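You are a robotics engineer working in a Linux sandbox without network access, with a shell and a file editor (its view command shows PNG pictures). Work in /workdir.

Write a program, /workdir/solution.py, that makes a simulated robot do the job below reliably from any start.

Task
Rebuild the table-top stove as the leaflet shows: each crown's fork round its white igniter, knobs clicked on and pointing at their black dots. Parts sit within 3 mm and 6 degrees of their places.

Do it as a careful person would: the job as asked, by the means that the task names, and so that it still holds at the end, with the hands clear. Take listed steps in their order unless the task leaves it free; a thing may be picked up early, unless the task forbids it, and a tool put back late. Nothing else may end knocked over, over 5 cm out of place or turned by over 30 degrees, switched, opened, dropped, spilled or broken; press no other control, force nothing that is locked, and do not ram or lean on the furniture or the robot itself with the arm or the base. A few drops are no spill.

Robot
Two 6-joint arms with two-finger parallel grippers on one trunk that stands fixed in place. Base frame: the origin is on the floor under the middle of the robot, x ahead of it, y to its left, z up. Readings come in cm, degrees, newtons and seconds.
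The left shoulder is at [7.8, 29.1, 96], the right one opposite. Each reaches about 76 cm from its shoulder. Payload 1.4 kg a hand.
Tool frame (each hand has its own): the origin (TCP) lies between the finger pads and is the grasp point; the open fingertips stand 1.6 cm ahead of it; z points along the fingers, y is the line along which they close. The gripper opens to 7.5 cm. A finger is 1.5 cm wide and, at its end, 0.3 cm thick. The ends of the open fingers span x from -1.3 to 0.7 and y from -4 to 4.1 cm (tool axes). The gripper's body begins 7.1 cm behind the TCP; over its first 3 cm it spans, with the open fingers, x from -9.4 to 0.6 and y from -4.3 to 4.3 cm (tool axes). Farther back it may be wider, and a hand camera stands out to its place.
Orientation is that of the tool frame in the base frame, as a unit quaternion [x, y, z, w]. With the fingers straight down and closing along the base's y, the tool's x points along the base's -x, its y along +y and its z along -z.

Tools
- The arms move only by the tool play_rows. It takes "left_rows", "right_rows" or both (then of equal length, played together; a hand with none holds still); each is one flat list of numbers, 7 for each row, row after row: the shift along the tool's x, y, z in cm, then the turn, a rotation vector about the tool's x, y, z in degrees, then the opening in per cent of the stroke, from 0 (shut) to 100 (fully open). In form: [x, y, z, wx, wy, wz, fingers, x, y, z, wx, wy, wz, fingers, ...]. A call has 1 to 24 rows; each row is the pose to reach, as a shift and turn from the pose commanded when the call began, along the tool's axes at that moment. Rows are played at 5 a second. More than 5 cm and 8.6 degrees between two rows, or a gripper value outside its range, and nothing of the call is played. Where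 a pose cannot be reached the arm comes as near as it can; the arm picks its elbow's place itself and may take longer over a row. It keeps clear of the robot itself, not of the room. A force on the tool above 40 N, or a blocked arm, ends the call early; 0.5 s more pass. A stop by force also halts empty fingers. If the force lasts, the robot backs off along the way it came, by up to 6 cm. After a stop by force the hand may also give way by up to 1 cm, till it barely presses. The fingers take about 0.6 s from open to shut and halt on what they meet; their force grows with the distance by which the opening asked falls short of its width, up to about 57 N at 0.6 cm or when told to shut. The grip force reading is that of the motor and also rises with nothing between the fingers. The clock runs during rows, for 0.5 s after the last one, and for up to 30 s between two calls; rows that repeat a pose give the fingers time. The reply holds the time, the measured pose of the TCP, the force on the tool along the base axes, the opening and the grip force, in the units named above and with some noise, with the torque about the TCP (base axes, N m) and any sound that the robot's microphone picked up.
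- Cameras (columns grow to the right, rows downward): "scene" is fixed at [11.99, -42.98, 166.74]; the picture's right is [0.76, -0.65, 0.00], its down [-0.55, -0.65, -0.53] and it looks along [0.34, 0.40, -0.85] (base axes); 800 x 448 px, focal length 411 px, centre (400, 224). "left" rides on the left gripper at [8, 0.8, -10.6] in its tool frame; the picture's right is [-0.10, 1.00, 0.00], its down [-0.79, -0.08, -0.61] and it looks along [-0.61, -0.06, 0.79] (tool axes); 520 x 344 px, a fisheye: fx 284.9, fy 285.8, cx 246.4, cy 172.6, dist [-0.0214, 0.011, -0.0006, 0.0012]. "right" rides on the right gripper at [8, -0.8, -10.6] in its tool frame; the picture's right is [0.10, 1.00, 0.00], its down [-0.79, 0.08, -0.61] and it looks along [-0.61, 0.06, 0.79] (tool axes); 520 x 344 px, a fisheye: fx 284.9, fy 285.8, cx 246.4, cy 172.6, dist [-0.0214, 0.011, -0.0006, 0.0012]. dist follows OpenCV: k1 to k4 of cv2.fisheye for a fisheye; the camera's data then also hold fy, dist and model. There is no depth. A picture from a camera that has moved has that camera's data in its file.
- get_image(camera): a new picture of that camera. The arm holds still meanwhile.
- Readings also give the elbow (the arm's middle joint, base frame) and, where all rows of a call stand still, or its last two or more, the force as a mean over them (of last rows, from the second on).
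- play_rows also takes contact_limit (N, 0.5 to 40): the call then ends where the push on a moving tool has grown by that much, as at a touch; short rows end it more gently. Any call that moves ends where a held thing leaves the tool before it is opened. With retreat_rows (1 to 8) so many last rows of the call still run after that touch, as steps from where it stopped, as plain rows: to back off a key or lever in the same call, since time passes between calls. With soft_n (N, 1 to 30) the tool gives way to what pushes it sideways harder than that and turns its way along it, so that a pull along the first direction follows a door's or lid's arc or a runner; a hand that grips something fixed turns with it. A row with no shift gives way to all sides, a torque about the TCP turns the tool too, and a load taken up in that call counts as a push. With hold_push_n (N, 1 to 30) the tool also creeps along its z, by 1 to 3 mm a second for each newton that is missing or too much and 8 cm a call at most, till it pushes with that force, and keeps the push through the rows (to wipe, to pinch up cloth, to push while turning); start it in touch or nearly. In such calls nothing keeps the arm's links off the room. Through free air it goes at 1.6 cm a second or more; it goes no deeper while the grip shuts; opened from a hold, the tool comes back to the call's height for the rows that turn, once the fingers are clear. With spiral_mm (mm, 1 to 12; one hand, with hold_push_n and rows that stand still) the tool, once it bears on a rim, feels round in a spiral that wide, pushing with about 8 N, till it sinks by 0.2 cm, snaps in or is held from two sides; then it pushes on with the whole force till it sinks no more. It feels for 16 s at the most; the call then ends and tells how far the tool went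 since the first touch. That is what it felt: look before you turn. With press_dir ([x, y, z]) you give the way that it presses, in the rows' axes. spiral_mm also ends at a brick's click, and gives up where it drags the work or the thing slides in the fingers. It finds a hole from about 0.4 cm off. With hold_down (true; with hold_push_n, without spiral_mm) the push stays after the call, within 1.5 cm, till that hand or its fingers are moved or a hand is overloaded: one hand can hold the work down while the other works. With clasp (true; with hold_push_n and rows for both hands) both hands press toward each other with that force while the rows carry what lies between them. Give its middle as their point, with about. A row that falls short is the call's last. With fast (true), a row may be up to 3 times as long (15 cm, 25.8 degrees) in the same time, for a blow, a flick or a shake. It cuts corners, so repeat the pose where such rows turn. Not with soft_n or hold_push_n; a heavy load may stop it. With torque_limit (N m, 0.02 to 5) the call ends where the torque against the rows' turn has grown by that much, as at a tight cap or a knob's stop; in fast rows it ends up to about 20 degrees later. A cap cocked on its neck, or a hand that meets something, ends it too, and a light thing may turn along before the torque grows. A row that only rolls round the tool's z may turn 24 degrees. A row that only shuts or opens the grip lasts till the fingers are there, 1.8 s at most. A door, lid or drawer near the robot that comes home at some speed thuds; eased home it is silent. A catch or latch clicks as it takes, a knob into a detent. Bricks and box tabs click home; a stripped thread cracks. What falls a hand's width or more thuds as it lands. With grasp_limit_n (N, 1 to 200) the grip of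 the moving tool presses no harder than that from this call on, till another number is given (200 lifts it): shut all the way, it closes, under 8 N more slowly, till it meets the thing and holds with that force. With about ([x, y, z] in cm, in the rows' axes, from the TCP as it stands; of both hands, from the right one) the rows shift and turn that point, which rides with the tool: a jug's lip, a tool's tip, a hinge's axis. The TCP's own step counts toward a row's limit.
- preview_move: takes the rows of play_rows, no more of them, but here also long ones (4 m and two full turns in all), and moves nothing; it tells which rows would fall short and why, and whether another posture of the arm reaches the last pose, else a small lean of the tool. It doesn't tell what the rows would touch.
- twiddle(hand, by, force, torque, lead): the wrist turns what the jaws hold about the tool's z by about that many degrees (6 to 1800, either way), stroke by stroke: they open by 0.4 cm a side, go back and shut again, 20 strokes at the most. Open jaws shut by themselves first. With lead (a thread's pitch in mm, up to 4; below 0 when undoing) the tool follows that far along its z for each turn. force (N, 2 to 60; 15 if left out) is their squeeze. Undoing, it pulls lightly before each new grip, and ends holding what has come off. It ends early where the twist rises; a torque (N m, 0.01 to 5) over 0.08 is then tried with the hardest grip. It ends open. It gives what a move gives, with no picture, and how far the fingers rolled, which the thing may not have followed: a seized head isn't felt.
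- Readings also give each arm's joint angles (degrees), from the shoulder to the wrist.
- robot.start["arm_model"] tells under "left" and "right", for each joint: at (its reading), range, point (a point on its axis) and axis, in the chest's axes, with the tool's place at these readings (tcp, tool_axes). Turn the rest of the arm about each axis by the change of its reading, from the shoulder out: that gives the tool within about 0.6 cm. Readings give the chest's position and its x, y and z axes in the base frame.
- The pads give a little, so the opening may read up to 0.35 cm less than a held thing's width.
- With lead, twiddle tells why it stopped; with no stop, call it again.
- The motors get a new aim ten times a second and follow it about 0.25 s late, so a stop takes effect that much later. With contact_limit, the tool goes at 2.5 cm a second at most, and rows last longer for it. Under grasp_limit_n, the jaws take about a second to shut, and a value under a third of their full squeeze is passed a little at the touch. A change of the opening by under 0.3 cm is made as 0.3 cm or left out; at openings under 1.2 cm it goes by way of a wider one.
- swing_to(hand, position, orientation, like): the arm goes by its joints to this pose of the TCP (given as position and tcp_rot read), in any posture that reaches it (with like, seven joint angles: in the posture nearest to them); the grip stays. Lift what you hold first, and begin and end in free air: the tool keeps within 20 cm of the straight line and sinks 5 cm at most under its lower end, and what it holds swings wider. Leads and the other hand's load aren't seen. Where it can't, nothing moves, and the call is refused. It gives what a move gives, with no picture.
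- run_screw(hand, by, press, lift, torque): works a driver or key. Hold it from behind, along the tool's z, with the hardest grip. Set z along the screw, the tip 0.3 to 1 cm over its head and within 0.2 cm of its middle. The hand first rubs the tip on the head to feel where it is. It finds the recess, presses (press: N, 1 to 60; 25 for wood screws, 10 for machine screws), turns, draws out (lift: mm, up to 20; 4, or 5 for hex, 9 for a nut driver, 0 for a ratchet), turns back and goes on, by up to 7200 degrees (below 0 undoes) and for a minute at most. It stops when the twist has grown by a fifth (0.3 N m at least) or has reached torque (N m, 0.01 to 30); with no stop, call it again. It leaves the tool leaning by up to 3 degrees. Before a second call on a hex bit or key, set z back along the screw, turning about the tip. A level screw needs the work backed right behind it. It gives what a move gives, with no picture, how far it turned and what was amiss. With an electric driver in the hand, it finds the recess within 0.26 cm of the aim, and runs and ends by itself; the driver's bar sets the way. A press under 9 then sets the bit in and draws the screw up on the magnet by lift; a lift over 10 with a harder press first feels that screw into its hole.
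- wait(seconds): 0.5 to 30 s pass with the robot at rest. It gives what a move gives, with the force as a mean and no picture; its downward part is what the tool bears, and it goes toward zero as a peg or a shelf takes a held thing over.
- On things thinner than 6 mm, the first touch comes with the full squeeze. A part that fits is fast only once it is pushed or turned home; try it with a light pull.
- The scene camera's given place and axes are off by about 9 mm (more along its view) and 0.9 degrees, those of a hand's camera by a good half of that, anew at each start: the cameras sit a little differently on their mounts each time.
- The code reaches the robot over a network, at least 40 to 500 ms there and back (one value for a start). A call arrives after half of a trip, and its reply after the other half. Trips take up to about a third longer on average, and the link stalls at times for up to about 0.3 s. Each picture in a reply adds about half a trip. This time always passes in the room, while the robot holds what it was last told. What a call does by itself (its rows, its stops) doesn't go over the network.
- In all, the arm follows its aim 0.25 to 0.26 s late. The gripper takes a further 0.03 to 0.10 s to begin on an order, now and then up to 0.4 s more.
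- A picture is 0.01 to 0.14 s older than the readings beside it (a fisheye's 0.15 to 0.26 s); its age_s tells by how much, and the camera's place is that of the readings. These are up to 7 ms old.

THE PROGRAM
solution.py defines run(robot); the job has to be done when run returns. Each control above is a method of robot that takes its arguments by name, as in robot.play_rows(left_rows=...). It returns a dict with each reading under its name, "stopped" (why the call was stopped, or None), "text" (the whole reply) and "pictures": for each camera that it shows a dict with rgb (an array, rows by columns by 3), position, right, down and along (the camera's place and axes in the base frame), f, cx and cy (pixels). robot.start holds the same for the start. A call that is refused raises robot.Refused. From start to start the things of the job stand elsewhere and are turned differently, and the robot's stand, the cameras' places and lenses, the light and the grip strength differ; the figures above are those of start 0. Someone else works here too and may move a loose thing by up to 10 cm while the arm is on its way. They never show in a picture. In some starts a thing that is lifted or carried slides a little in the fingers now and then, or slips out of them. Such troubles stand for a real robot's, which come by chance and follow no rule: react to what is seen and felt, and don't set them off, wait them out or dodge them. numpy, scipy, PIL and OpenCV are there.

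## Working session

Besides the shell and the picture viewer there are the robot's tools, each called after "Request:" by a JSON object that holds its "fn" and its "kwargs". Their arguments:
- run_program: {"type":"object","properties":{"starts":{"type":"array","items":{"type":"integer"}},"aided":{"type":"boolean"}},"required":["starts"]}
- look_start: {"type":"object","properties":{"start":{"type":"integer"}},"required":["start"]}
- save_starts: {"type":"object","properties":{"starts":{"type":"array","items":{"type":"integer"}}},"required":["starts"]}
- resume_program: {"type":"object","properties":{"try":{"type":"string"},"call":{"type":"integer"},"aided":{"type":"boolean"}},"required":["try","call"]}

Start 0 reads:
time: 0.0
left_position: [29.5, 15.6, 97.85]
left_tcp_rot: [0.0, 1.0, -0.003, -0.002]
left_ft_force: [-0.3, 0.4, -0.1]
left_ft_torque: [-0.02, -0.02, 0.01]
left_width: 7.49
left_grip_force: 0.0
left_joint angles: [27.1, 9.2, 0.0, 95.0, 75.8, 89.7, 27.1]
left_elbow: [11.51, 27.21, 122.09]
right_position: [27.42, -44.4, 97.75]
right_tcp_rot: [-0.001, 1.0, -0.006, 0.0]
right_ft_force: [0.2, 0.9, 0.5]
right_ft_torque: [-0.02, -0.04, 0.03]
right_width: 7.49
right_grip_force: 0.1
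right_joint angles: [-28.8, 4.7, 0.0, 100.2, 74.6, 90.6, -28.9]
right_elbow: [9.7, -32.01, 122.28]
chest position: [-0.0, -0.01, 96.0]
chest axes: [[1.0, 0.0, 0.0], [0.0, 1.0, 0.0], [0.0, 0.0, 1.0]]
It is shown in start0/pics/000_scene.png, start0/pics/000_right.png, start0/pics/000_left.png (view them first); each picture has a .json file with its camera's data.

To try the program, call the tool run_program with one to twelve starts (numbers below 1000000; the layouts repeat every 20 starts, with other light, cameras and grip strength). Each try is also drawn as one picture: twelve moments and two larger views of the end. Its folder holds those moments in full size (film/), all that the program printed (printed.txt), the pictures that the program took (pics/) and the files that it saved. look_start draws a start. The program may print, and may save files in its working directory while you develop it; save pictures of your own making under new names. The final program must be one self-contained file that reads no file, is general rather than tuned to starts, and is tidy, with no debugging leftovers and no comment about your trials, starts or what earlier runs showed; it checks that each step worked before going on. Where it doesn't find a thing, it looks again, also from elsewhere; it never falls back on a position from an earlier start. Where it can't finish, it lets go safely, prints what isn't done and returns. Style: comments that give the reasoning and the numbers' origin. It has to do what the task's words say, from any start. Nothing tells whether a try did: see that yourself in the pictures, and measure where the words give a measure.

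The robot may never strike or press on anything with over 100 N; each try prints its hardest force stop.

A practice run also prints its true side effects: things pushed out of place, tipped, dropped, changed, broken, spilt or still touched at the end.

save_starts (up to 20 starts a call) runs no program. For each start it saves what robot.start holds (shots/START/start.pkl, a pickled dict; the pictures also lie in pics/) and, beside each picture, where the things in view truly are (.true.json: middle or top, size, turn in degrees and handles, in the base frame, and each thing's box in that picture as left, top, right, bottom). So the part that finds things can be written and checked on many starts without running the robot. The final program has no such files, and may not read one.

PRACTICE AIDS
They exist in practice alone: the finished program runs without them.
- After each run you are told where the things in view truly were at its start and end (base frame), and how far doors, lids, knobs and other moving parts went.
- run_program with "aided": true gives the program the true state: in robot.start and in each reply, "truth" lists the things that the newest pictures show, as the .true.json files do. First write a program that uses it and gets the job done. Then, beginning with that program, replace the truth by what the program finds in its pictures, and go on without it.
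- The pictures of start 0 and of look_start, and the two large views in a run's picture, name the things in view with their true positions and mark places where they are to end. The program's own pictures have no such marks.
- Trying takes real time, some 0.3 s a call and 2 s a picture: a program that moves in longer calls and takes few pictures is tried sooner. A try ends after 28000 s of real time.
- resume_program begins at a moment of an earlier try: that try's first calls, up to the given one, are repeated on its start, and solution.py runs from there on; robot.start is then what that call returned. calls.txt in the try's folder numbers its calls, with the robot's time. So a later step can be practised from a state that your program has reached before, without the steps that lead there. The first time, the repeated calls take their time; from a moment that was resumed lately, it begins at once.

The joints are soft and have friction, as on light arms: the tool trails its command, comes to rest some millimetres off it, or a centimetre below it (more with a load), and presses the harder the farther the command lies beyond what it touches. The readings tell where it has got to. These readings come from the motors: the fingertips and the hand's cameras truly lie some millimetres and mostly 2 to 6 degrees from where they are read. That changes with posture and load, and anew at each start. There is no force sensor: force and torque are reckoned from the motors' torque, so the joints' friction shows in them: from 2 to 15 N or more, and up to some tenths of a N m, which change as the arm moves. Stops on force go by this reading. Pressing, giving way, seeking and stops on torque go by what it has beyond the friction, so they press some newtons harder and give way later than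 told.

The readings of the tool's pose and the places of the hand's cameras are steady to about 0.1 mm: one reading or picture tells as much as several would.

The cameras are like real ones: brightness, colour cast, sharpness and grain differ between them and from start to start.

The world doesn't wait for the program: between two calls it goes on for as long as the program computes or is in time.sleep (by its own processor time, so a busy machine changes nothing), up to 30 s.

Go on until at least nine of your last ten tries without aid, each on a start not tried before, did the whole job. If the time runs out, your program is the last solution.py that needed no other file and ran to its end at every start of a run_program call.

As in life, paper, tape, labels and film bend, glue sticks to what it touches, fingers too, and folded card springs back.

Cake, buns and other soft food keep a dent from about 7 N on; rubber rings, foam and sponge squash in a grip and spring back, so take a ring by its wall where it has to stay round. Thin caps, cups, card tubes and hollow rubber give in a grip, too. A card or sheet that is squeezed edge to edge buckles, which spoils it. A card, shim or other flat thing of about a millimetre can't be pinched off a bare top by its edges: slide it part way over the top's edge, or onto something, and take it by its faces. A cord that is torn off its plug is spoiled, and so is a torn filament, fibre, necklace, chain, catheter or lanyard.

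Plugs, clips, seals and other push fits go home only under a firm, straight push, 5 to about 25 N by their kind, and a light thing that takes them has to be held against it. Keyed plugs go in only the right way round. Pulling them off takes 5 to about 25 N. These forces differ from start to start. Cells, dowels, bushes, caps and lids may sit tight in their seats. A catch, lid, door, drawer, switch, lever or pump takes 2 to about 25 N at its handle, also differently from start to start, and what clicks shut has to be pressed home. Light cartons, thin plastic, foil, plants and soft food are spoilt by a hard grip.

```bash
cd /workdir; ls -laR . | head -50; cat start0/pics/*.json; nproc; free -g; python3 -c "import cv2, numpy, scipy; print(cv2.__version__, numpy.__version__, scipy.__version__)"
```

```text
.:
total 16
drwxr-xr-x  4 agent agent 4096 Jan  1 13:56 .
drwxr-xr-x 22 root  root  4096 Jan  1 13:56 ..
drwxr-xr-x  2 agent agent 4096 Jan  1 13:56 pics
drwxr-xr-x  3 agent agent 4096 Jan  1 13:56 start0

./pics:
total 8
drwxr-xr-x 2 agent agent 4096 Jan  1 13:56 .
drwxr-xr-x 4 agent agent 4096 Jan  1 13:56 ..

./start0:
total 12
drwxr-xr-x 3 agent agent 4096 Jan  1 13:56 .
drwxr-xr-x 4 agent agent 4096 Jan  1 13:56 ..
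drwxr-xr-x 2 agent agent 4096 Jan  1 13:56 pics

./start0/pics:
total 1020
drwxr-xr-x 2 agent agent   4096 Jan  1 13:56 .
drwxr-xr-x 3 agent agent   4096 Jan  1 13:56 ..
-rw-r--r-- 1 agent agent    273 Jan  1  1970 000_left.json
-rw-r--r-- 1 agent agent 245819 Jan  1  1970 000_left.png
-rw-r--r-- 1 agent agent    273 Jan  1  1970 000_right.json
-rw-r--r-- 1 agent agent 244371 Jan  1  1970 000_right.png
-rw-r--r-- 1 agent agent    197 Jan  1  1970 000_scene.json
-rw-r--r-- 1 agent agent 527762 Jan  1  1970 000_scene.png
{"position": [21.74, 16.5, 108.37], "right": [0.0988, 0.9951, -0.0052], "down": [0.7898, -0.0752, 0.6089], "along": [0.6055, -0.0643, -0.7933], "f": 284.9, "cx": 246.4, "cy": 172.6, "fy": 285.8, "dist": [-0.0214, 0.011, -0.0006, 0.0012], "model": "fisheye", "age_s": 0.213}{"position": [19.57, -45.11, 108.49], "right": [-0.0984, 0.9951, -0.0123], "down": [0.7871, 0.0855, 0.6109], "along": [0.609, 0.0504, -0.7916], "f": 284.9, "cx": 246.4, "cy": 172.6, "fy": 285.8, "dist": [-0.0214, 0.011, -0.0006, 0.0012], "model": "fisheye", "age_s": 0.197}{"position": [11.99, -42.98, 166.74], "right": [0.7618, -0.6478, 0.0], "down": [-0.5492, -0.6458, -0.5304], "along": [0.3436, 0.4041, -0.8478], "f": 411.0, "cx": 400.0, "cy": 224.0, "age_s": 0.132}2
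               total        used        free      shared  buff/cache   available
Mem:               3           0           3           0           0           3
Swap:              0           0           0
4.12.0 2.3.5 1.16.1
```

View /workdir/start0/pics/000_scene.png

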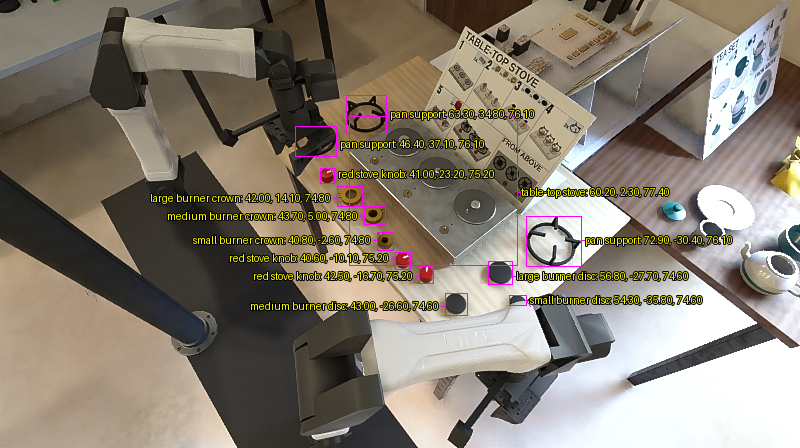

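View /workdir/start0/pics/000_right.png

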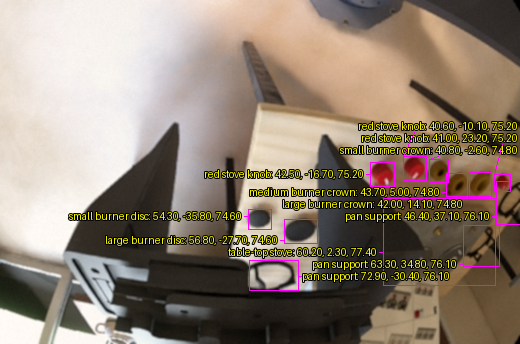

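View /workdir/start0/pics/000_left.png

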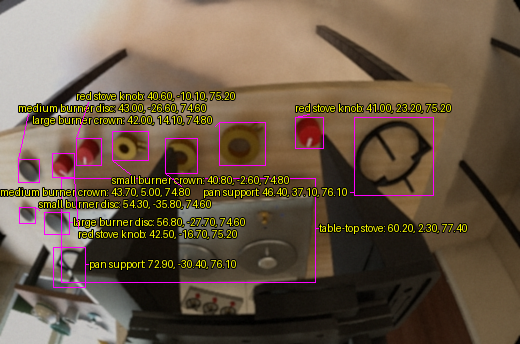

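Request:
{"fn": "save_starts", "kwargs": {"starts": [0,1,2,3,4,5,6,7,8,9,10,11,12,13,14,15,16,17,18,19]}}

```text
shots/0: start.pkl, pics/000_scene.true.json, pics/000_right.true.json, pics/000_left.true.json
shots/1: start.pkl, pics/000_scene.true.json, pics/000_right.true.json, pics/000_left.true.json
shots/2: start.pkl, pics/000_scene.true.json, pics/000_right.true.json, pics/000_left.true.json
shots/3: start.pkl, pics/000_scene.true.json, pics/000_right.true.json, pics/000_left.true.json
shots/4: start.pkl, pics/000_scene.true.json, pics/000_right.true.json, pics/000_left.true.json
shots/5: start.pkl, pics/000_scene.true.json, pics/000_right.true.json, pics/000_left.true.json
shots/6: start.pkl, pics/000_scene.true.json, pics/000_right.true.json, pics/000_left.true.json
shots/7: start.pkl, pics/000_scene.true.json, pics/000_right.true.json, pics/000_left.true.json
shots/8: start.pkl, pics/000_scene.true.json, pics/000_right.true.json, pics/000_left.true.json
shots/9: start.pkl, pics/000_scene.true.json, pics/000_right.true.json, pics/000_left.true.json
shots/10: start.pkl, pics/000_scene.true.json, pics/000_right.true.json, pics/000_left.true.json
shots/11: start.pkl, pics/000_scene.true.json, pics/000_right.true.json, pics/000_left.true.json
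shots/12: start.pkl, pics/000_scene.true.json, pics/000_right.true.json, pics/000_left.true.json
shots/13: start.pkl, pics/000_scene.true.json, pics/000_right.true.json, pics/000_left.true.json
shots/14: start.pkl, pics/000_scene.true.json, pics/000_right.true.json, pics/000_left.true.json
shots/15: start.pkl, pics/000_scene.true.json, pics/000_right.true.json, pics/000_left.true.json
shots/16: start.pkl, pics/000_scene.true.json, pics/000_right.true.json, pics/000_left.true.json
shots/17: start.pkl, pics/000_scene.true.json, pics/000_right.true.json, pics/000_left.true.json
shots/18: start.pkl, pics/000_scene.true.json, pics/000_right.true.json, pics/000_left.true.json
shots/19: start.pkl, pics/000_scene.true.json, pics/000_right.true.json, pics/000_left.true.json
```

```bash
cd /workdir; ls -R shots/0; cat shots/0/pics/000_scene.true.json; python3 -c "
import pickle
d=pickle.load(open('shots/0/start.pkl','rb'))
for k,v in d.items():
    if k=='pictures':
        for c,p in v.items(): print(c,{a:(b if a!='rgb' else b.shape) for a,b in p.items()})
    else: print(k,':',v)
"
```

```text
shots/0:
pics
start.pkl

shots/0/pics:
000_left.json
000_left.png
000_left.true.json
000_right.json
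000_right.png
000_right.true.json
000_scene.json
000_scene.png
000_scene.true.json
{"time_s": 0.0, "things": [{"name": "table-top stove", "centre": [60.2, 2.3, 77.4], "size": [43.0, 22.0, 6.8], "yaw": -90.0, "tilt": 0, "foot_top_z": [74.0, 80.8], "box": [349, 116, 517, 265]}, {"name": "large burner crown", "centre": [42.0, 14.1, 74.8], "size": [5.6, 6.8, 1.6], "yaw": -141.0, "tilt": 0, "foot_top_z": [74.0, 75.6], "box": [337, 186, 362, 206]}, {"name": "large burner disc", "centre": [56.8, -27.7, 74.6], "size": [5.9, 5.9, 1.2], "yaw": -79.0, "tilt": 0, "foot_top_z": [74.0, 75.2], "box": [488, 261, 512, 284]}, {"name": "pan support", "centre": [63.3, 34.8, 76.1], "size": [12.2, 12.2, 4.3], "yaw": 157.0, "tilt": 0, "foot_top_z": [74.0, 78.3], "box": [346, 95, 386, 133]}, {"name": "small burner crown", "centre": [40.8, -2.6, 74.8], "size": [3.8, 5.0, 1.6], "yaw": 164.0, "tilt": 0, "foot_top_z": [74.0, 75.6], "box": [377, 232, 393, 250]}, {"name": "small burner disc", "centre": [54.3, -35.8, 74.6], "size": [4.1, 4.1, 1.2], "yaw": 89.0, "tilt": 0, "foot_top_z": [74.0, 75.2], "box": [509, 295, 526, 305]}, {"name": "pan support", "centre": [72.9, -30.4, 76.1], "size": [12.2, 12.2, 4.3], "yaw": -98.0, "tilt": 0, "foot_top_z": [74.0, 78.3], "box": [526, 216, 581, 266]}, {"name": "medium burner crown", "centre": [43.7, 5.0, 74.8], "size": [4.7, 5.9, 1.6], "yaw": 89.0, "tilt": 0, "foot_top_z": [74.0, 75.6], "box": [364, 206, 385, 224]}, {"name": "medium burner disc", "centre": [43.0, -26.6, 74.6], "size": [5.0, 5.0, 1.2], "yaw": -151.0, "tilt": 0, "foot_top_z": [74.0, 75.2], "box": [445, 293, 467, 315]}, {"name": "pan support", "centre": [46.4, 37.1, 76.1], "size": [12.2, 12.2, 4.3], "yaw": -97.0, "tilt": 0, "foot_top_z": [74.0, 78.3], "box": [295, 126, 336, 156]}, {"name": "red stove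 knob", "centre": [41.0, 23.2, 75.2], "size": [3.6, 3.6, 2.4], "yaw": -104.0, "tilt": 0, "foot_top_z": [74.0, 76.4], "box": [320, 168, 334, 183]}, {"name": "red stove knob", "centre": [40.6, -10.1, 75.2], "size": [3.6, 3.6, 2.4], "yaw": -109.0, "tilt": 0, "foot_top_z": [74.0, 76.4], "box": [395, 252, 410, 269]}, {"name": "red stove knob", "centre": [42.5, -16.7, 75.2], "size": [3.6, 3.6, 2.4], "yaw": -49.0, "tilt": 0, "foot_top_z": [74.0, 76.4], "box": [419, 266, 433, 283]}]}stopped : None
text : time: 0.0
left_position: [29.5, 15.6, 97.85]
left_tcp_rot: [0.0, 1.0, -0.003, -0.002]
left_ft_force: [-0.3, 0.4, -0.1]
left_ft_torque: [-0.02, -0.02, 0.01]
left_width: 7.49
left_grip_force: 0.0
left_joint angles: [27.1, 9.2, 0.0, 95.0, 75.8, 89.7, 27.1]
left_elbow: [11.51, 27.21, 122.09]
right_position: [27.42, -44.4, 97.75]
right_tcp_rot: [-0.001, 1.0, -0.006, 0.0]
right_ft_force: [0.2, 0.9, 0.5]
right_ft_torque: [-0.02, -0.04, 0.03]
right_width: 7.49
right_grip_force: 0.1
right_joint angles: [-28.8, 4.7, 0.0, 100.2, 74.6, 90.6, -28.9]
right_elbow: [9.7, -32.01, 122.28]
chest position: [-0.0, -0.01, 96.0]
chest axes: [[1.0, 0.0, 0.0], [0.0, 1.0, 0.0], [0.0, 0.0, 1.0]]
time : 0.0
left_position : [29.5, 15.6, 97.85]
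left_tcp_rot : [0.0, 1.0, -0.003, -0.002]
left_ft_force : [-0.3, 0.4, -0.1]
left_ft_torque : [-0.02, -0.02, 0.01]
left_width : 7.49
left_grip_force : 0.0
left_joint angles : [27.1, 9.2, 0.0, 95.0, 75.8, 89.7, 27.1]
left_elbow : [11.51, 27.21, 122.09]
right_position : [27.42, -44.4, 97.75]
right_tcp_rot : [-0.001, 1.0, -0.006, 0.0]
right_ft_force : [0.2, 0.9, 0.5]
right_ft_torque : [-0.02, -0.04, 0.03]
right_width : 7.49
right_grip_force : 0.1
right_joint angles : [-28.8, 4.7, 0.0, 100.2, 74.6, 90.6, -28.9]
right_elbow : [9.7, -32.01, 122.28]
chest position : [-0.0, -0.01, 96.0]
chest axes : [[1.0, 0.0, 0.0], [0.0, 1.0, 0.0], [0.0, 0.0, 1.0]]
scene {'position': array([ 11.99, -42.98, 166.74]), 'right': array([ 0.7618, -0.6478,  0.    ]), 'down': array([-0.5492, -0.6458, -0.5304]), 'along': array([ 0.3436,  0.4041, -0.8478]), 'f': 411.0, 'cx': 400.0, 'cy': 224.0, 'age_s': 0.132, 'rgb': (448, 800, 3)}
right {'position': array([ 19.57, -45.11, 108.49]), 'right': array([-0.0984,  0.9951, -0.0123]), 'down': array([0.7871, 0.0855, 0.6109]), 'along': array([ 0.609 ,  0.0504, -0.7916]), 'f': 284.9, 'cx': 246.4, 'cy': 172.6, 'fy': 285.8, 'dist': array([-0.0214,  0.011 , -0.0006,  0.0012]), 'model': 'fisheye', 'age_s': 0.197, 'rgb': (344, 520, 3)}
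left {'position': array([ 21.74,  16.5 , 108.37]), 'right': array([ 0.0988,  0.9951, -0.0052]), 'down': array([ 0.7898, -0.0752,  0.6089]), 'along': array([ 0.6055, -0.0643, -0.7933]), 'f': 284.9, 'cx': 246.4, 'cy': 172.6, 'fy': 285.8, 'dist': array([-0.0214,  0.011 , -0.0006,  0.0012]), 'model': 'fisheye', 'age_s': 0.213, 'rgb': (344, 520, 3)}
arm_model : {'left': {'at': [27.12, 9.19, 0.0, 95.03, 75.83, 89.67, 27.09], 'range': [[-148.0, 173.0], [-88.0, 118.0], [0.0, 0.0], [2.0, 175.0], [-88.0, 88.0], [2.0, 178.0], [-118.0, 118.0]], 'point': [[6.0, 30.0, -4.09], [7.78, 29.09, 0.0], [7.78, 29.09, 0.0], [11.53, 27.16, 26.06], [33.98, 15.67, 25.86], [37.49, 13.87, 18.46], [33.96, 15.65, 14.93]], 'axis': [[0.0, 0.0, -1.0], [0.4559, 0.89, 0.0], [0.0, 0.0, 0.0], [0.4559, 0.89, 0.0], [0.4559, 0.89, 0.0], [0.89, -0.4559, -0.0009], [0.0034, 0.0046, 1.0]], 'slides': [False, False, False, False, False, False, False], 'tcp': [29.52, 15.6, 1.84], 'tool_axes': [[-1.0, 0.0005, 0.0034], [0.0005, 1.0, -0.0046], [-0.0034, -0.0046, -1.0]]}, 'right': {'at': [-28.82, 4.75, 0.0, 100.24, 74.63, 90.6, -28.93], 'range': [[-148.0, 173.0], [-88.0, 118.0], [0.0, 0.0], [2.0, 175.0], [-88.0, 88.0], [2.0, 178.0], [-118.0, 118.0]], 'point': [[6.0, -30.0, -4.09], [7.75, -30.96, 0.0], [7.75, -30.96, 0.0], [9.67, -32.02, 26.31], [31.76, -44.17, 25.77], [35.27, -46.1, 18.39], [31.81, -44.24, 14.84]], 'axis': [[0.0, 0.0, 1.0], [0.482, 0.8762, 0.0], [0.0, 0.0, 0.0], [0.482, 0.8762, 0.0], [0.482, 0.8762, 0.0], [-0.8761, 0.482, -0.0067], [0.0008, -0.0124, -0.9999]], 'slides': [False, False, False, False, False, False, False], 'tcp': [27.42, -44.41, 1.74], 'tool_axes': [[-1.0, -0.0019, -0.0008], [-0.0019, 0.9999, -0.0124], [0.0008, -0.0124, -0.9999]]}}
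```

```bash
cd /workdir; mkdir -p w; python3 -c "
import cv2
im=cv2.imread('shots/0/pics/000_scene.png')
c=im[10:340,280:640]
cv2.imwrite('w/a.png',cv2.resize(c,None,fx=4,fy=4,interpolation=cv2.INTER_CUBIC))
"
```

```text
(no output)
```

View /workdir/w/a.png

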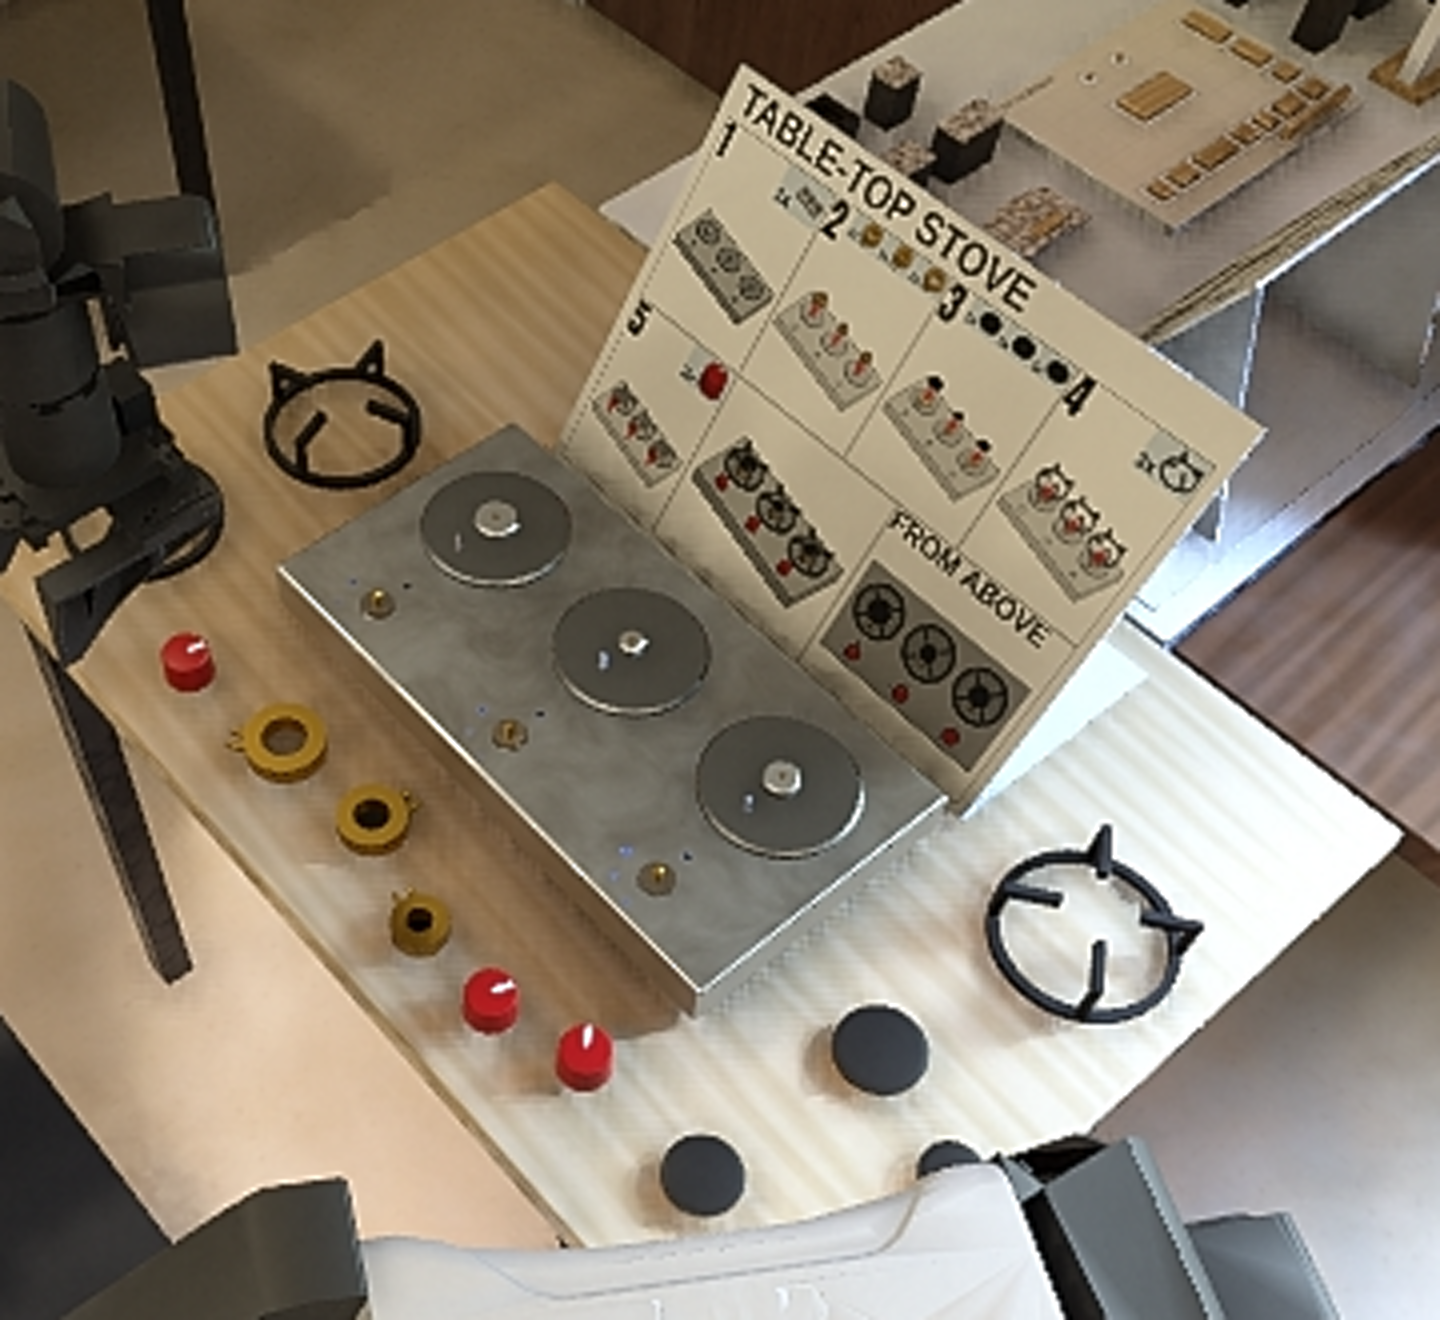

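```bash
cd /workdir; python3 -c "
import cv2, numpy as np
for k in range(0,20,10):
  ims=[]
  for s in range(k,k+10):
    im=cv2.imread(f'shots/{s}/pics/000_scene.png')[0:380,220:700].copy()
    cv2.putText(im,str(s),(5,25),0,0.9,(0,255,255),2)
    ims.append(im)
  ims+= [np.zeros_like(ims[0])]*2
  cv2.imwrite(f'w/m{k}.png',np.vstack([np.hstack(ims[i:i+4]) for i in (0,4,8)]))
import json
for s in range(20):
    T={}
    for c in ('scene','left','right'):
        for t in json.load(open(f'shots/{s}/pics/000_{c}.true.json'))['things']:
            T[(t['name'],tuple(t['centre']))]=t
    print(s,len(T),json.load(open(f'shots/{s}/pics/000_scene.json'))['position'])
    print('   ','; '.join(f\"{k[0].replace('burner ','').replace('red stove ','').replace('pan ','')} {k[1][0]},{k[1][1]},{t['foot_top_z'][0]} {t['yaw']:.0f}\" for k,t in sorted(T.items())))
"
```

```text
0 13 [11.99, -42.98, 166.74]
    large crown 42.0,14.1,74.0 -141; large disc 56.8,-27.7,74.0 -79; medium crown 43.7,5.0,74.0 89; medium disc 43.0,-26.6,74.0 -151; support 46.4,37.1,74.0 -97; support 63.3,34.8,74.0 157; support 72.9,-30.4,74.0 -98; knob 40.6,-10.1,74.0 -109; knob 41.0,23.2,74.0 -104; knob 42.5,-16.7,74.0 -49; small crown 40.8,-2.6,74.0 164; small disc 54.3,-35.8,74.0 89; table-top stove 60.2,2.3,74.0 -90
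1 13 [8.05, 63.99, 144.55]
    large crown 42.5,4.7,74.0 -159; large disc 50.6,-34.6,74.0 -106; medium crown 41.9,-4.9,74.0 89; medium disc 42.0,-35.7,74.0 -15; support 47.3,30.1,74.0 18; support 68.2,23.4,74.0 81; support 78.6,-38.4,74.0 13; knob 39.7,-28.4,74.0 61; knob 41.1,-21.3,74.0 -104; knob 42.1,14.9,74.0 57; small crown 41.3,-13.0,74.0 -21; small disc 59.2,-39.7,74.0 -156; table-top stove 59.4,-7.3,74.0 -89
2 13 [-45.37, -86.33, 206.9]
    large crown 40.2,17.3,74.0 0; large disc 52.7,-32.9,74.0 -106; medium crown 40.0,8.0,74.0 82; medium disc 43.7,-33.1,74.0 161; support 40.9,39.0,74.0 -129; support 60.6,37.3,74.0 130; support 67.1,-28.1,74.0 -117; knob 33.3,26.7,74.0 -79; knob 39.4,-9.8,74.0 62; knob 39.6,-22.8,74.0 -18; small crown 35.9,0.5,74.0 -89; small disc 46.6,-23.0,74.0 -58; table-top stove 56.6,5.3,74.0 -91
3 13 [-4.28, 92.5, 157.56]
    large crown 42.4,9.5,74.0 -60; large disc 51.9,-31.4,74.0 -87; medium crown 41.2,0.4,74.0 93; medium disc 40.3,-36.7,74.0 -139; support 54.3,31.9,74.0 -89; support 66.7,-33.6,74.0 125; support 70.6,28.4,74.0 -1; knob 40.4,-15.7,74.0 -118; knob 40.5,23.7,74.0 -21; knob 44.6,-29.1,74.0 -179; small crown 40.0,-7.4,74.0 -81; small disc 52.7,-41.1,74.0 74; table-top stove 60.4,-1.8,74.0 -89
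4 13 [0.17, 96.25, 174.7]
    large crown 38.3,9.5,74.0 -167; large disc 46.1,-28.2,74.0 109; medium crown 38.7,1.0,74.0 91; medium disc 40.3,-38.5,74.0 156; support 41.3,35.6,74.0 -155; support 70.4,32.9,74.0 97; support 72.4,-35.0,74.0 -35; knob 35.7,-16.7,74.0 -101; knob 36.6,-30.3,74.0 143; knob 40.5,23.0,74.0 34; small crown 39.3,-9.0,74.0 -143; small disc 54.4,-35.6,74.0 166; table-top stove 55.8,0.1,74.0 -90
5 13 [9.25, -87.88, 186.7]
    large crown 42.9,3.0,74.0 -163; large disc 54.5,-36.2,74.0 -111; medium crown 41.4,-5.5,74.0 89; medium disc 43.4,-36.7,74.0 -167; support 51.0,26.3,74.0 129; support 71.4,24.7,74.0 158; support 71.7,-40.8,74.0 50; knob 40.2,-20.6,74.0 -118; knob 40.8,-28.0,74.0 -40; knob 44.9,12.6,74.0 180; small crown 42.0,-12.9,74.0 -25; small disc 58.4,-45.1,74.0 25; table-top stove 60.8,-8.6,74.0 -90
6 13 [-2.09, 94.27, 168.3]
    large crown 39.3,8.0,74.0 156; large disc 52.7,-31.7,74.0 -58; medium crown 37.8,-0.7,74.0 90; medium disc 42.7,-37.6,74.0 -102; support 45.5,34.5,74.0 -177; support 66.4,32.4,74.0 -89; support 69.6,-33.0,74.0 37; knob 35.1,-25.1,74.0 163; knob 37.7,19.0,74.0 77; knob 41.6,-6.4,74.0 179; small crown 33.3,-7.5,74.0 150; small disc 35.3,-32.2,74.0 123; table-top stove 56.3,-0.7,74.0 -91
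7 13 [25.16, -63.01, 160.57]
    large crown 46.8,9.8,74.0 124; large disc 56.7,-31.5,74.0 -124; medium crown 47.5,0.2,74.0 95; medium disc 51.7,-41.8,74.0 -132; support 49.1,32.5,74.0 76; support 67.1,30.6,74.0 -68; support 75.8,-33.8,74.0 -5; knob 44.7,-15.2,74.0 -104; knob 48.0,19.1,74.0 -69; knob 49.9,-21.6,74.0 -99; small crown 46.6,-8.7,74.0 -175; small disc 45.5,-30.3,74.0 -9; table-top stove 65.3,-3.5,74.0 -89
8 13 [11.03, -102.82, 164.27]
    large crown 42.2,11.0,74.0 135; large disc 48.8,-27.8,74.0 -85; medium crown 41.8,-1.5,74.0 90; medium disc 39.0,-37.0,74.0 -133; support 44.7,33.8,74.0 92; support 63.3,31.8,74.0 -135; support 66.3,-33.0,74.0 -160; knob 40.1,-15.6,74.0 -105; knob 40.6,-26.5,74.0 -67; knob 41.4,20.9,74.0 -16; small crown 41.3,-8.8,74.0 -53; small disc 54.0,-36.7,74.0 24; table-top stove 60.0,-1.0,74.0 -90
9 13 [33.2, 51.76, 161.61]
    large crown 47.2,-1.1,74.0 -155; large disc 55.0,-41.5,74.0 -66; medium crown 47.9,-11.2,74.0 178; medium disc 42.3,-47.3,74.0 69; support 51.8,20.1,74.0 -51; support 71.1,22.5,74.0 -103; support 72.4,-44.5,74.0 -21; knob 42.2,-29.3,74.0 75; knob 49.1,-33.4,74.0 -47; knob 49.1,7.4,74.0 -51; small crown 49.7,-21.7,74.0 139; small disc 56.2,-49.8,74.0 8; table-top stove 66.1,-12.0,74.0 -91
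10 13 [-55.39, -169.47, 198.67]
    large crown 41.7,-1.5,74.0 147; large disc 47.7,-48.4,74.0 77; medium crown 42.2,-11.1,74.0 109; medium disc 51.0,-39.5,74.0 -38; support 53.1,23.0,74.0 6; support 66.0,-44.7,74.0 -39; support 72.2,21.6,74.0 -88; knob 37.3,-28.9,74.0 169; knob 44.4,-31.7,74.0 -132; knob 44.8,11.8,74.0 -166; small crown 43.5,-22.4,74.0 -17; small disc 39.9,-44.4,74.0 -98; table-top stove 61.2,-11.4,74.0 -93
11 13 [26.11, -83.94, 136.86]
    large crown 38.0,3.0,74.0 -163; large disc 51.1,-34.8,74.0 -124; medium crown 37.7,-6.1,74.0 91; medium disc 47.7,-44.9,74.0 96; support 41.1,26.0,74.0 -39; support 64.6,-37.0,74.0 88; support 65.8,27.7,74.0 138; knob 34.5,-21.6,74.0 106; knob 38.1,11.7,74.0 -75; knob 38.2,-31.9,74.0 -20; small crown 40.3,-13.6,74.0 -159; small disc 40.5,-41.7,74.0 -46; table-top stove 56.4,-6.1,74.0 -91
12 13 [34.56, -58.01, 166.44]
    large crown 46.6,15.0,74.0 -25; large disc 47.6,-25.5,74.0 -8; medium crown 48.6,5.5,74.0 97; medium disc 50.8,-37.7,74.0 79; support 51.7,36.6,74.0 126; support 70.4,-28.0,74.0 -44; support 70.6,36.0,74.0 142; knob 45.7,-17.8,74.0 -43; knob 48.8,23.6,74.0 43; knob 49.6,-10.6,74.0 -121; small crown 49.0,-2.7,74.0 -41; small disc 42.5,-33.7,74.0 23; table-top stove 65.0,4.0,74.0 -90
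13 13 [-0.63, 73.57, 148.21]
    large crown 37.6,17.5,74.0 95; large disc 59.6,-21.2,74.0 -91; medium crown 38.9,9.1,74.0 -147; medium disc 36.0,-19.7,74.0 -95; support 43.1,42.4,74.0 -118; support 65.8,44.5,74.0 178; support 77.7,-27.8,74.0 152; knob 36.7,-6.1,74.0 -110; knob 38.6,29.3,74.0 -83; knob 48.0,-19.9,74.0 -63; small crown 36.7,1.0,74.0 -30; small disc 41.2,-26.8,74.0 142; table-top stove 56.1,9.5,74.0 -89
14 13 [-26.43, 121.03, 183.0]
    large crown 42.1,13.7,74.0 114; large disc 57.3,-33.0,74.0 -126; medium crown 40.5,4.9,74.0 99; medium disc 39.1,-28.0,74.0 -119; support 51.3,35.8,74.0 -169; support 72.6,-29.8,74.0 101; support 72.6,36.7,74.0 -23; knob 41.4,-19.2,74.0 -33; knob 42.0,-11.0,74.0 -113; knob 43.2,24.4,74.0 -75; small crown 43.0,-3.2,74.0 -32; small disc 47.0,-27.4,74.0 114; table-top stove 59.4,4.9,74.0 -91
15 13 [20.02, -90.01, 182.66]
    large crown 43.8,5.2,74.0 167; large disc 51.9,-32.5,74.0 -78; medium crown 40.7,-4.1,74.0 74; medium disc 42.5,-35.3,74.0 3; support 46.9,30.8,74.0 -120; support 64.9,-39.6,74.0 -21; support 78.0,25.3,74.0 -79; knob 41.5,17.5,74.0 -152; knob 42.0,-21.0,74.0 -110; knob 43.5,-27.5,74.0 -40; small crown 44.5,-14.4,74.0 -70; small disc 50.0,-43.0,74.0 108; table-top stove 60.0,-6.0,74.0 -90
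16 13 [10.2, -59.72, 166.09]
    large crown 35.7,2.3,74.0 -163; large disc 35.2,-40.6,74.0 -116; medium crown 34.7,-5.7,74.0 92; medium disc 47.0,-35.8,74.0 177; support 43.4,27.1,74.0 -128; support 62.2,25.4,74.0 -86; support 67.2,-40.9,74.0 43; knob 31.9,-31.1,74.0 148; knob 40.4,12.5,74.0 150; knob 41.1,-28.6,74.0 -69; small crown 35.7,-15.8,74.0 -46; small disc 46.2,-43.2,74.0 44; table-top stove 56.5,-8.5,74.0 -91
17 13 [10.29, 77.36, 152.28]
    large crown 37.3,18.2,74.0 -157; large disc 63.5,-22.4,74.0 149; medium crown 38.2,8.9,74.0 84; medium disc 48.7,-22.4,74.0 73; support 41.3,40.1,74.0 -59; support 62.7,41.4,74.0 -71; support 78.9,-24.4,74.0 130; knob 34.3,27.0,74.0 71; knob 36.0,-12.8,74.0 -53; knob 36.0,-5.6,74.0 -112; small crown 38.3,1.9,74.0 2; small disc 33.2,-24.9,74.0 -138; table-top stove 55.4,8.1,74.0 -87
18 13 [26.03, -87.21, 148.76]
    large crown 41.8,-1.5,74.0 -163; large disc 45.7,-38.7,74.0 -1; medium crown 43.0,-11.6,74.0 95; medium disc 52.9,-47.5,74.0 -169; support 48.2,23.2,74.0 169; support 65.1,22.0,74.0 -29; support 74.3,-46.1,74.0 71; knob 38.4,-34.6,74.0 3; knob 40.5,-27.4,74.0 -105; knob 41.7,10.2,74.0 64; small crown 42.9,-19.0,74.0 -26; small disc 43.1,-46.4,74.0 64; table-top stove 59.9,-12.2,74.0 -92
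19 13 [26.19, -22.14, 181.83]
    large crown 42.6,13.6,74.0 -160; large disc 47.2,-24.0,74.0 -91; medium crown 40.2,4.8,74.0 80; medium disc 43.4,-33.6,74.0 -92; support 53.5,35.6,74.0 -85; support 73.5,-30.2,74.0 -41; support 73.9,35.1,74.0 -143; knob 39.5,-25.6,74.0 -93; knob 40.9,-12.3,74.0 -139; knob 44.3,22.5,74.0 -12; small crown 40.6,-3.8,74.0 -128; small disc 58.4,-25.8,74.0 122; table-top stove 60.0,2.8,74.0 -92
```

View /workdir/w/m0.png

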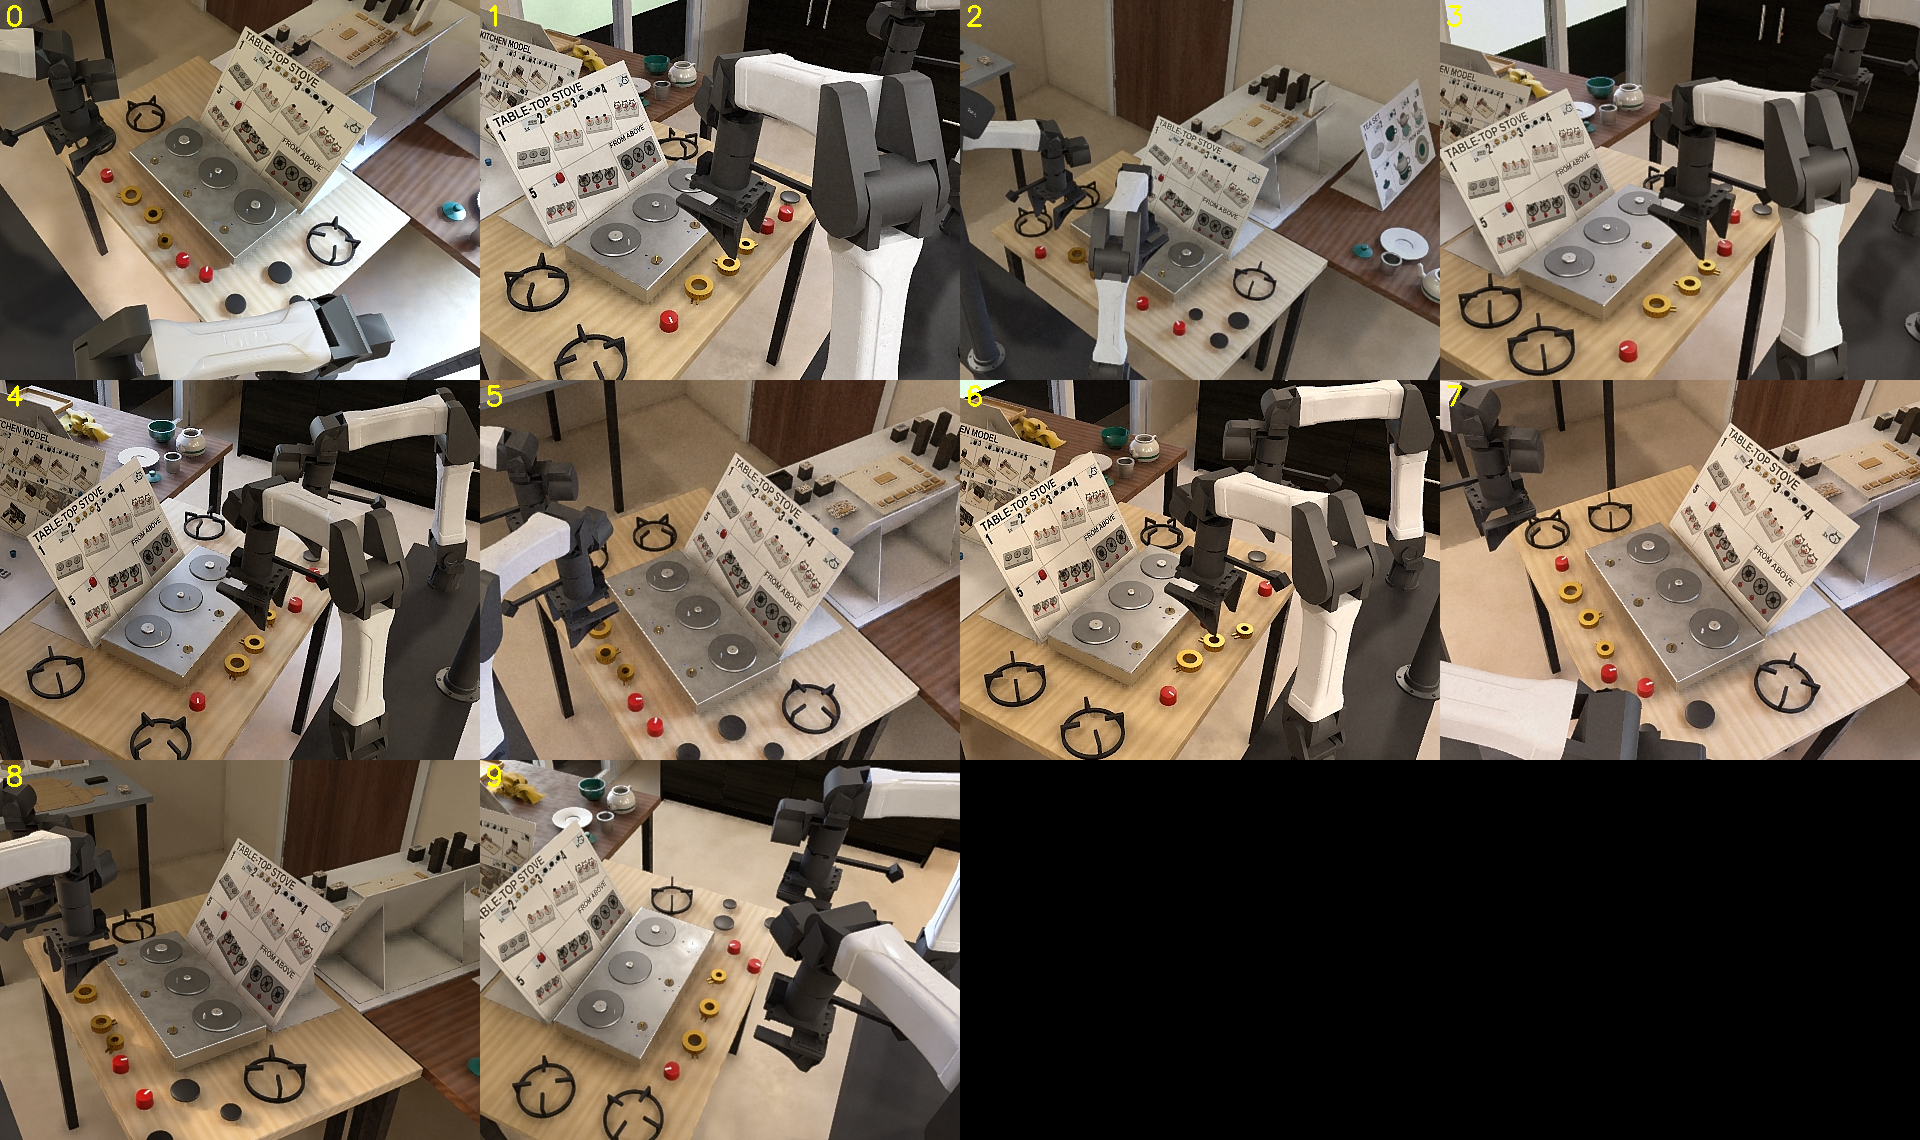

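View /workdir/w/m10.png

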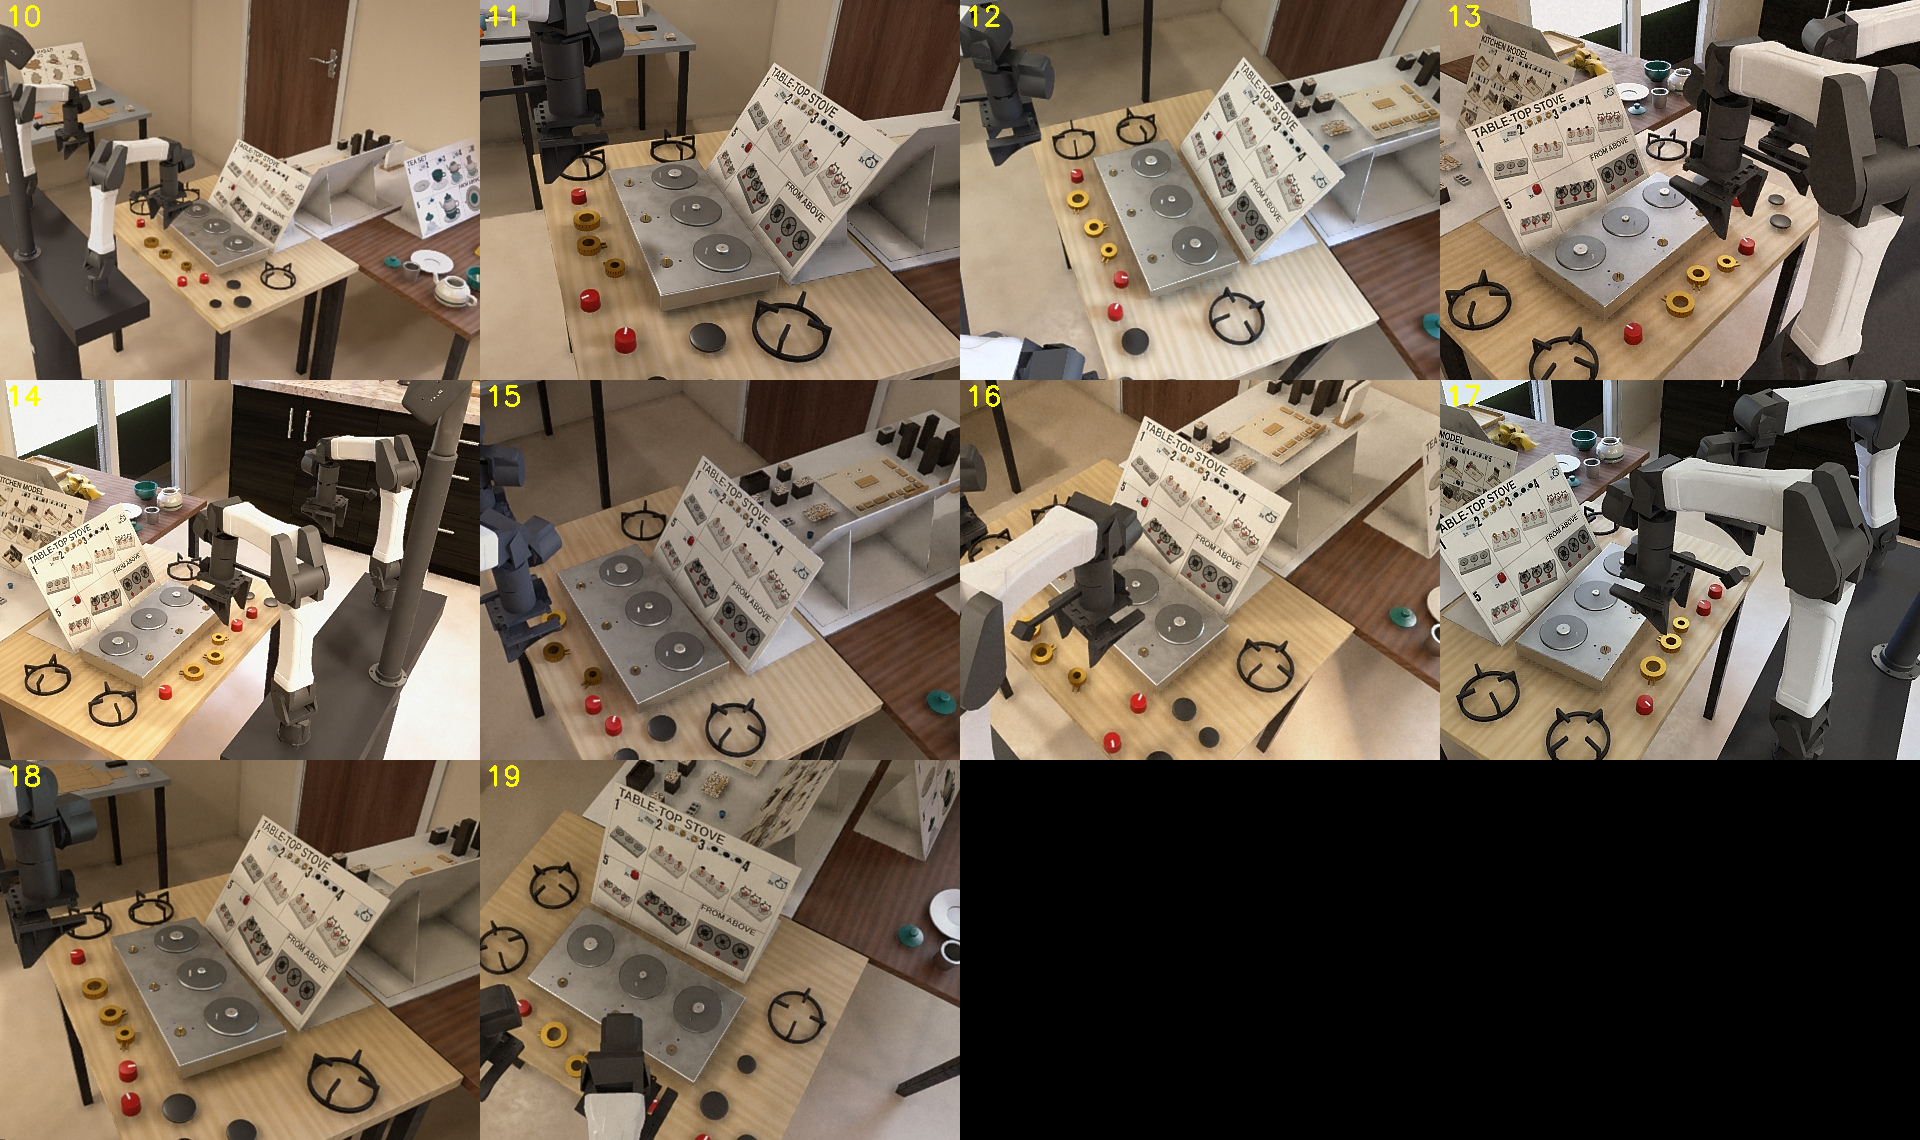

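Request:
{"fn": "look_start", "kwargs": {"start": 11}}

```text
time: 0.0
left_position: [30.89, 12.53, 97.85]
left_tcp_rot: [0.001, 1.0, -0.002, -0.002]
left_ft_force: [-0.5, 0.0, -0.1]
left_ft_torque: [-0.02, 0.01, -0.02]
left_width: 7.5
left_grip_force: 0.0
left_joint angles: [30.7, 15.2, 0.0, 87.7, 77.2, 89.8, 30.6]
left_elbow: [13.71, 25.39, 121.51]
right_position: [30.79, -12.7, 97.82]
right_tcp_rot: [-0.002, 1.0, 0.002, -0.002]
right_ft_force: [0.4, 0.3, -0.2]
right_ft_torque: [0.0, -0.01, -0.01]
right_width: 7.5
right_grip_force: 0.2
right_joint angles: [30.5, 14.8, 0.0, 88.3, 77.0, 89.7, 30.3]
right_elbow: [13.51, -25.5, 121.49]
chest position: [0.0, -0.01, 96.01]
chest axes: [[1.0, 0.0004, 0.0], [-0.0004, 1.0, 0.0], [0.0, 0.0, 1.0]]
pictures: runs/002_start11/pics/000_scene.png, runs/002_start11/pics/000_right.png, runs/002_start11/pics/000_left.png
```

```bash
cd /workdir; python3 -c "
import cv2
im=cv2.imread('shots/11/pics/000_scene.png')
c=im[50:400,270:640]
cv2.imwrite('w/a.png',cv2.resize(c,None,fx=4,fy=4,interpolation=cv2.INTER_CUBIC))
import numpy as np
ims=[]
for s in range(0,12):
    a=cv2.imread(f'shots/{s}/pics/000_left.png'); ims.append(a)
cv2.imwrite('w/b.png',np.vstack([np.hstack(ims[i:i+3]) for i in (0,3,6,9)]))
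"
```

```text
(no output)
```

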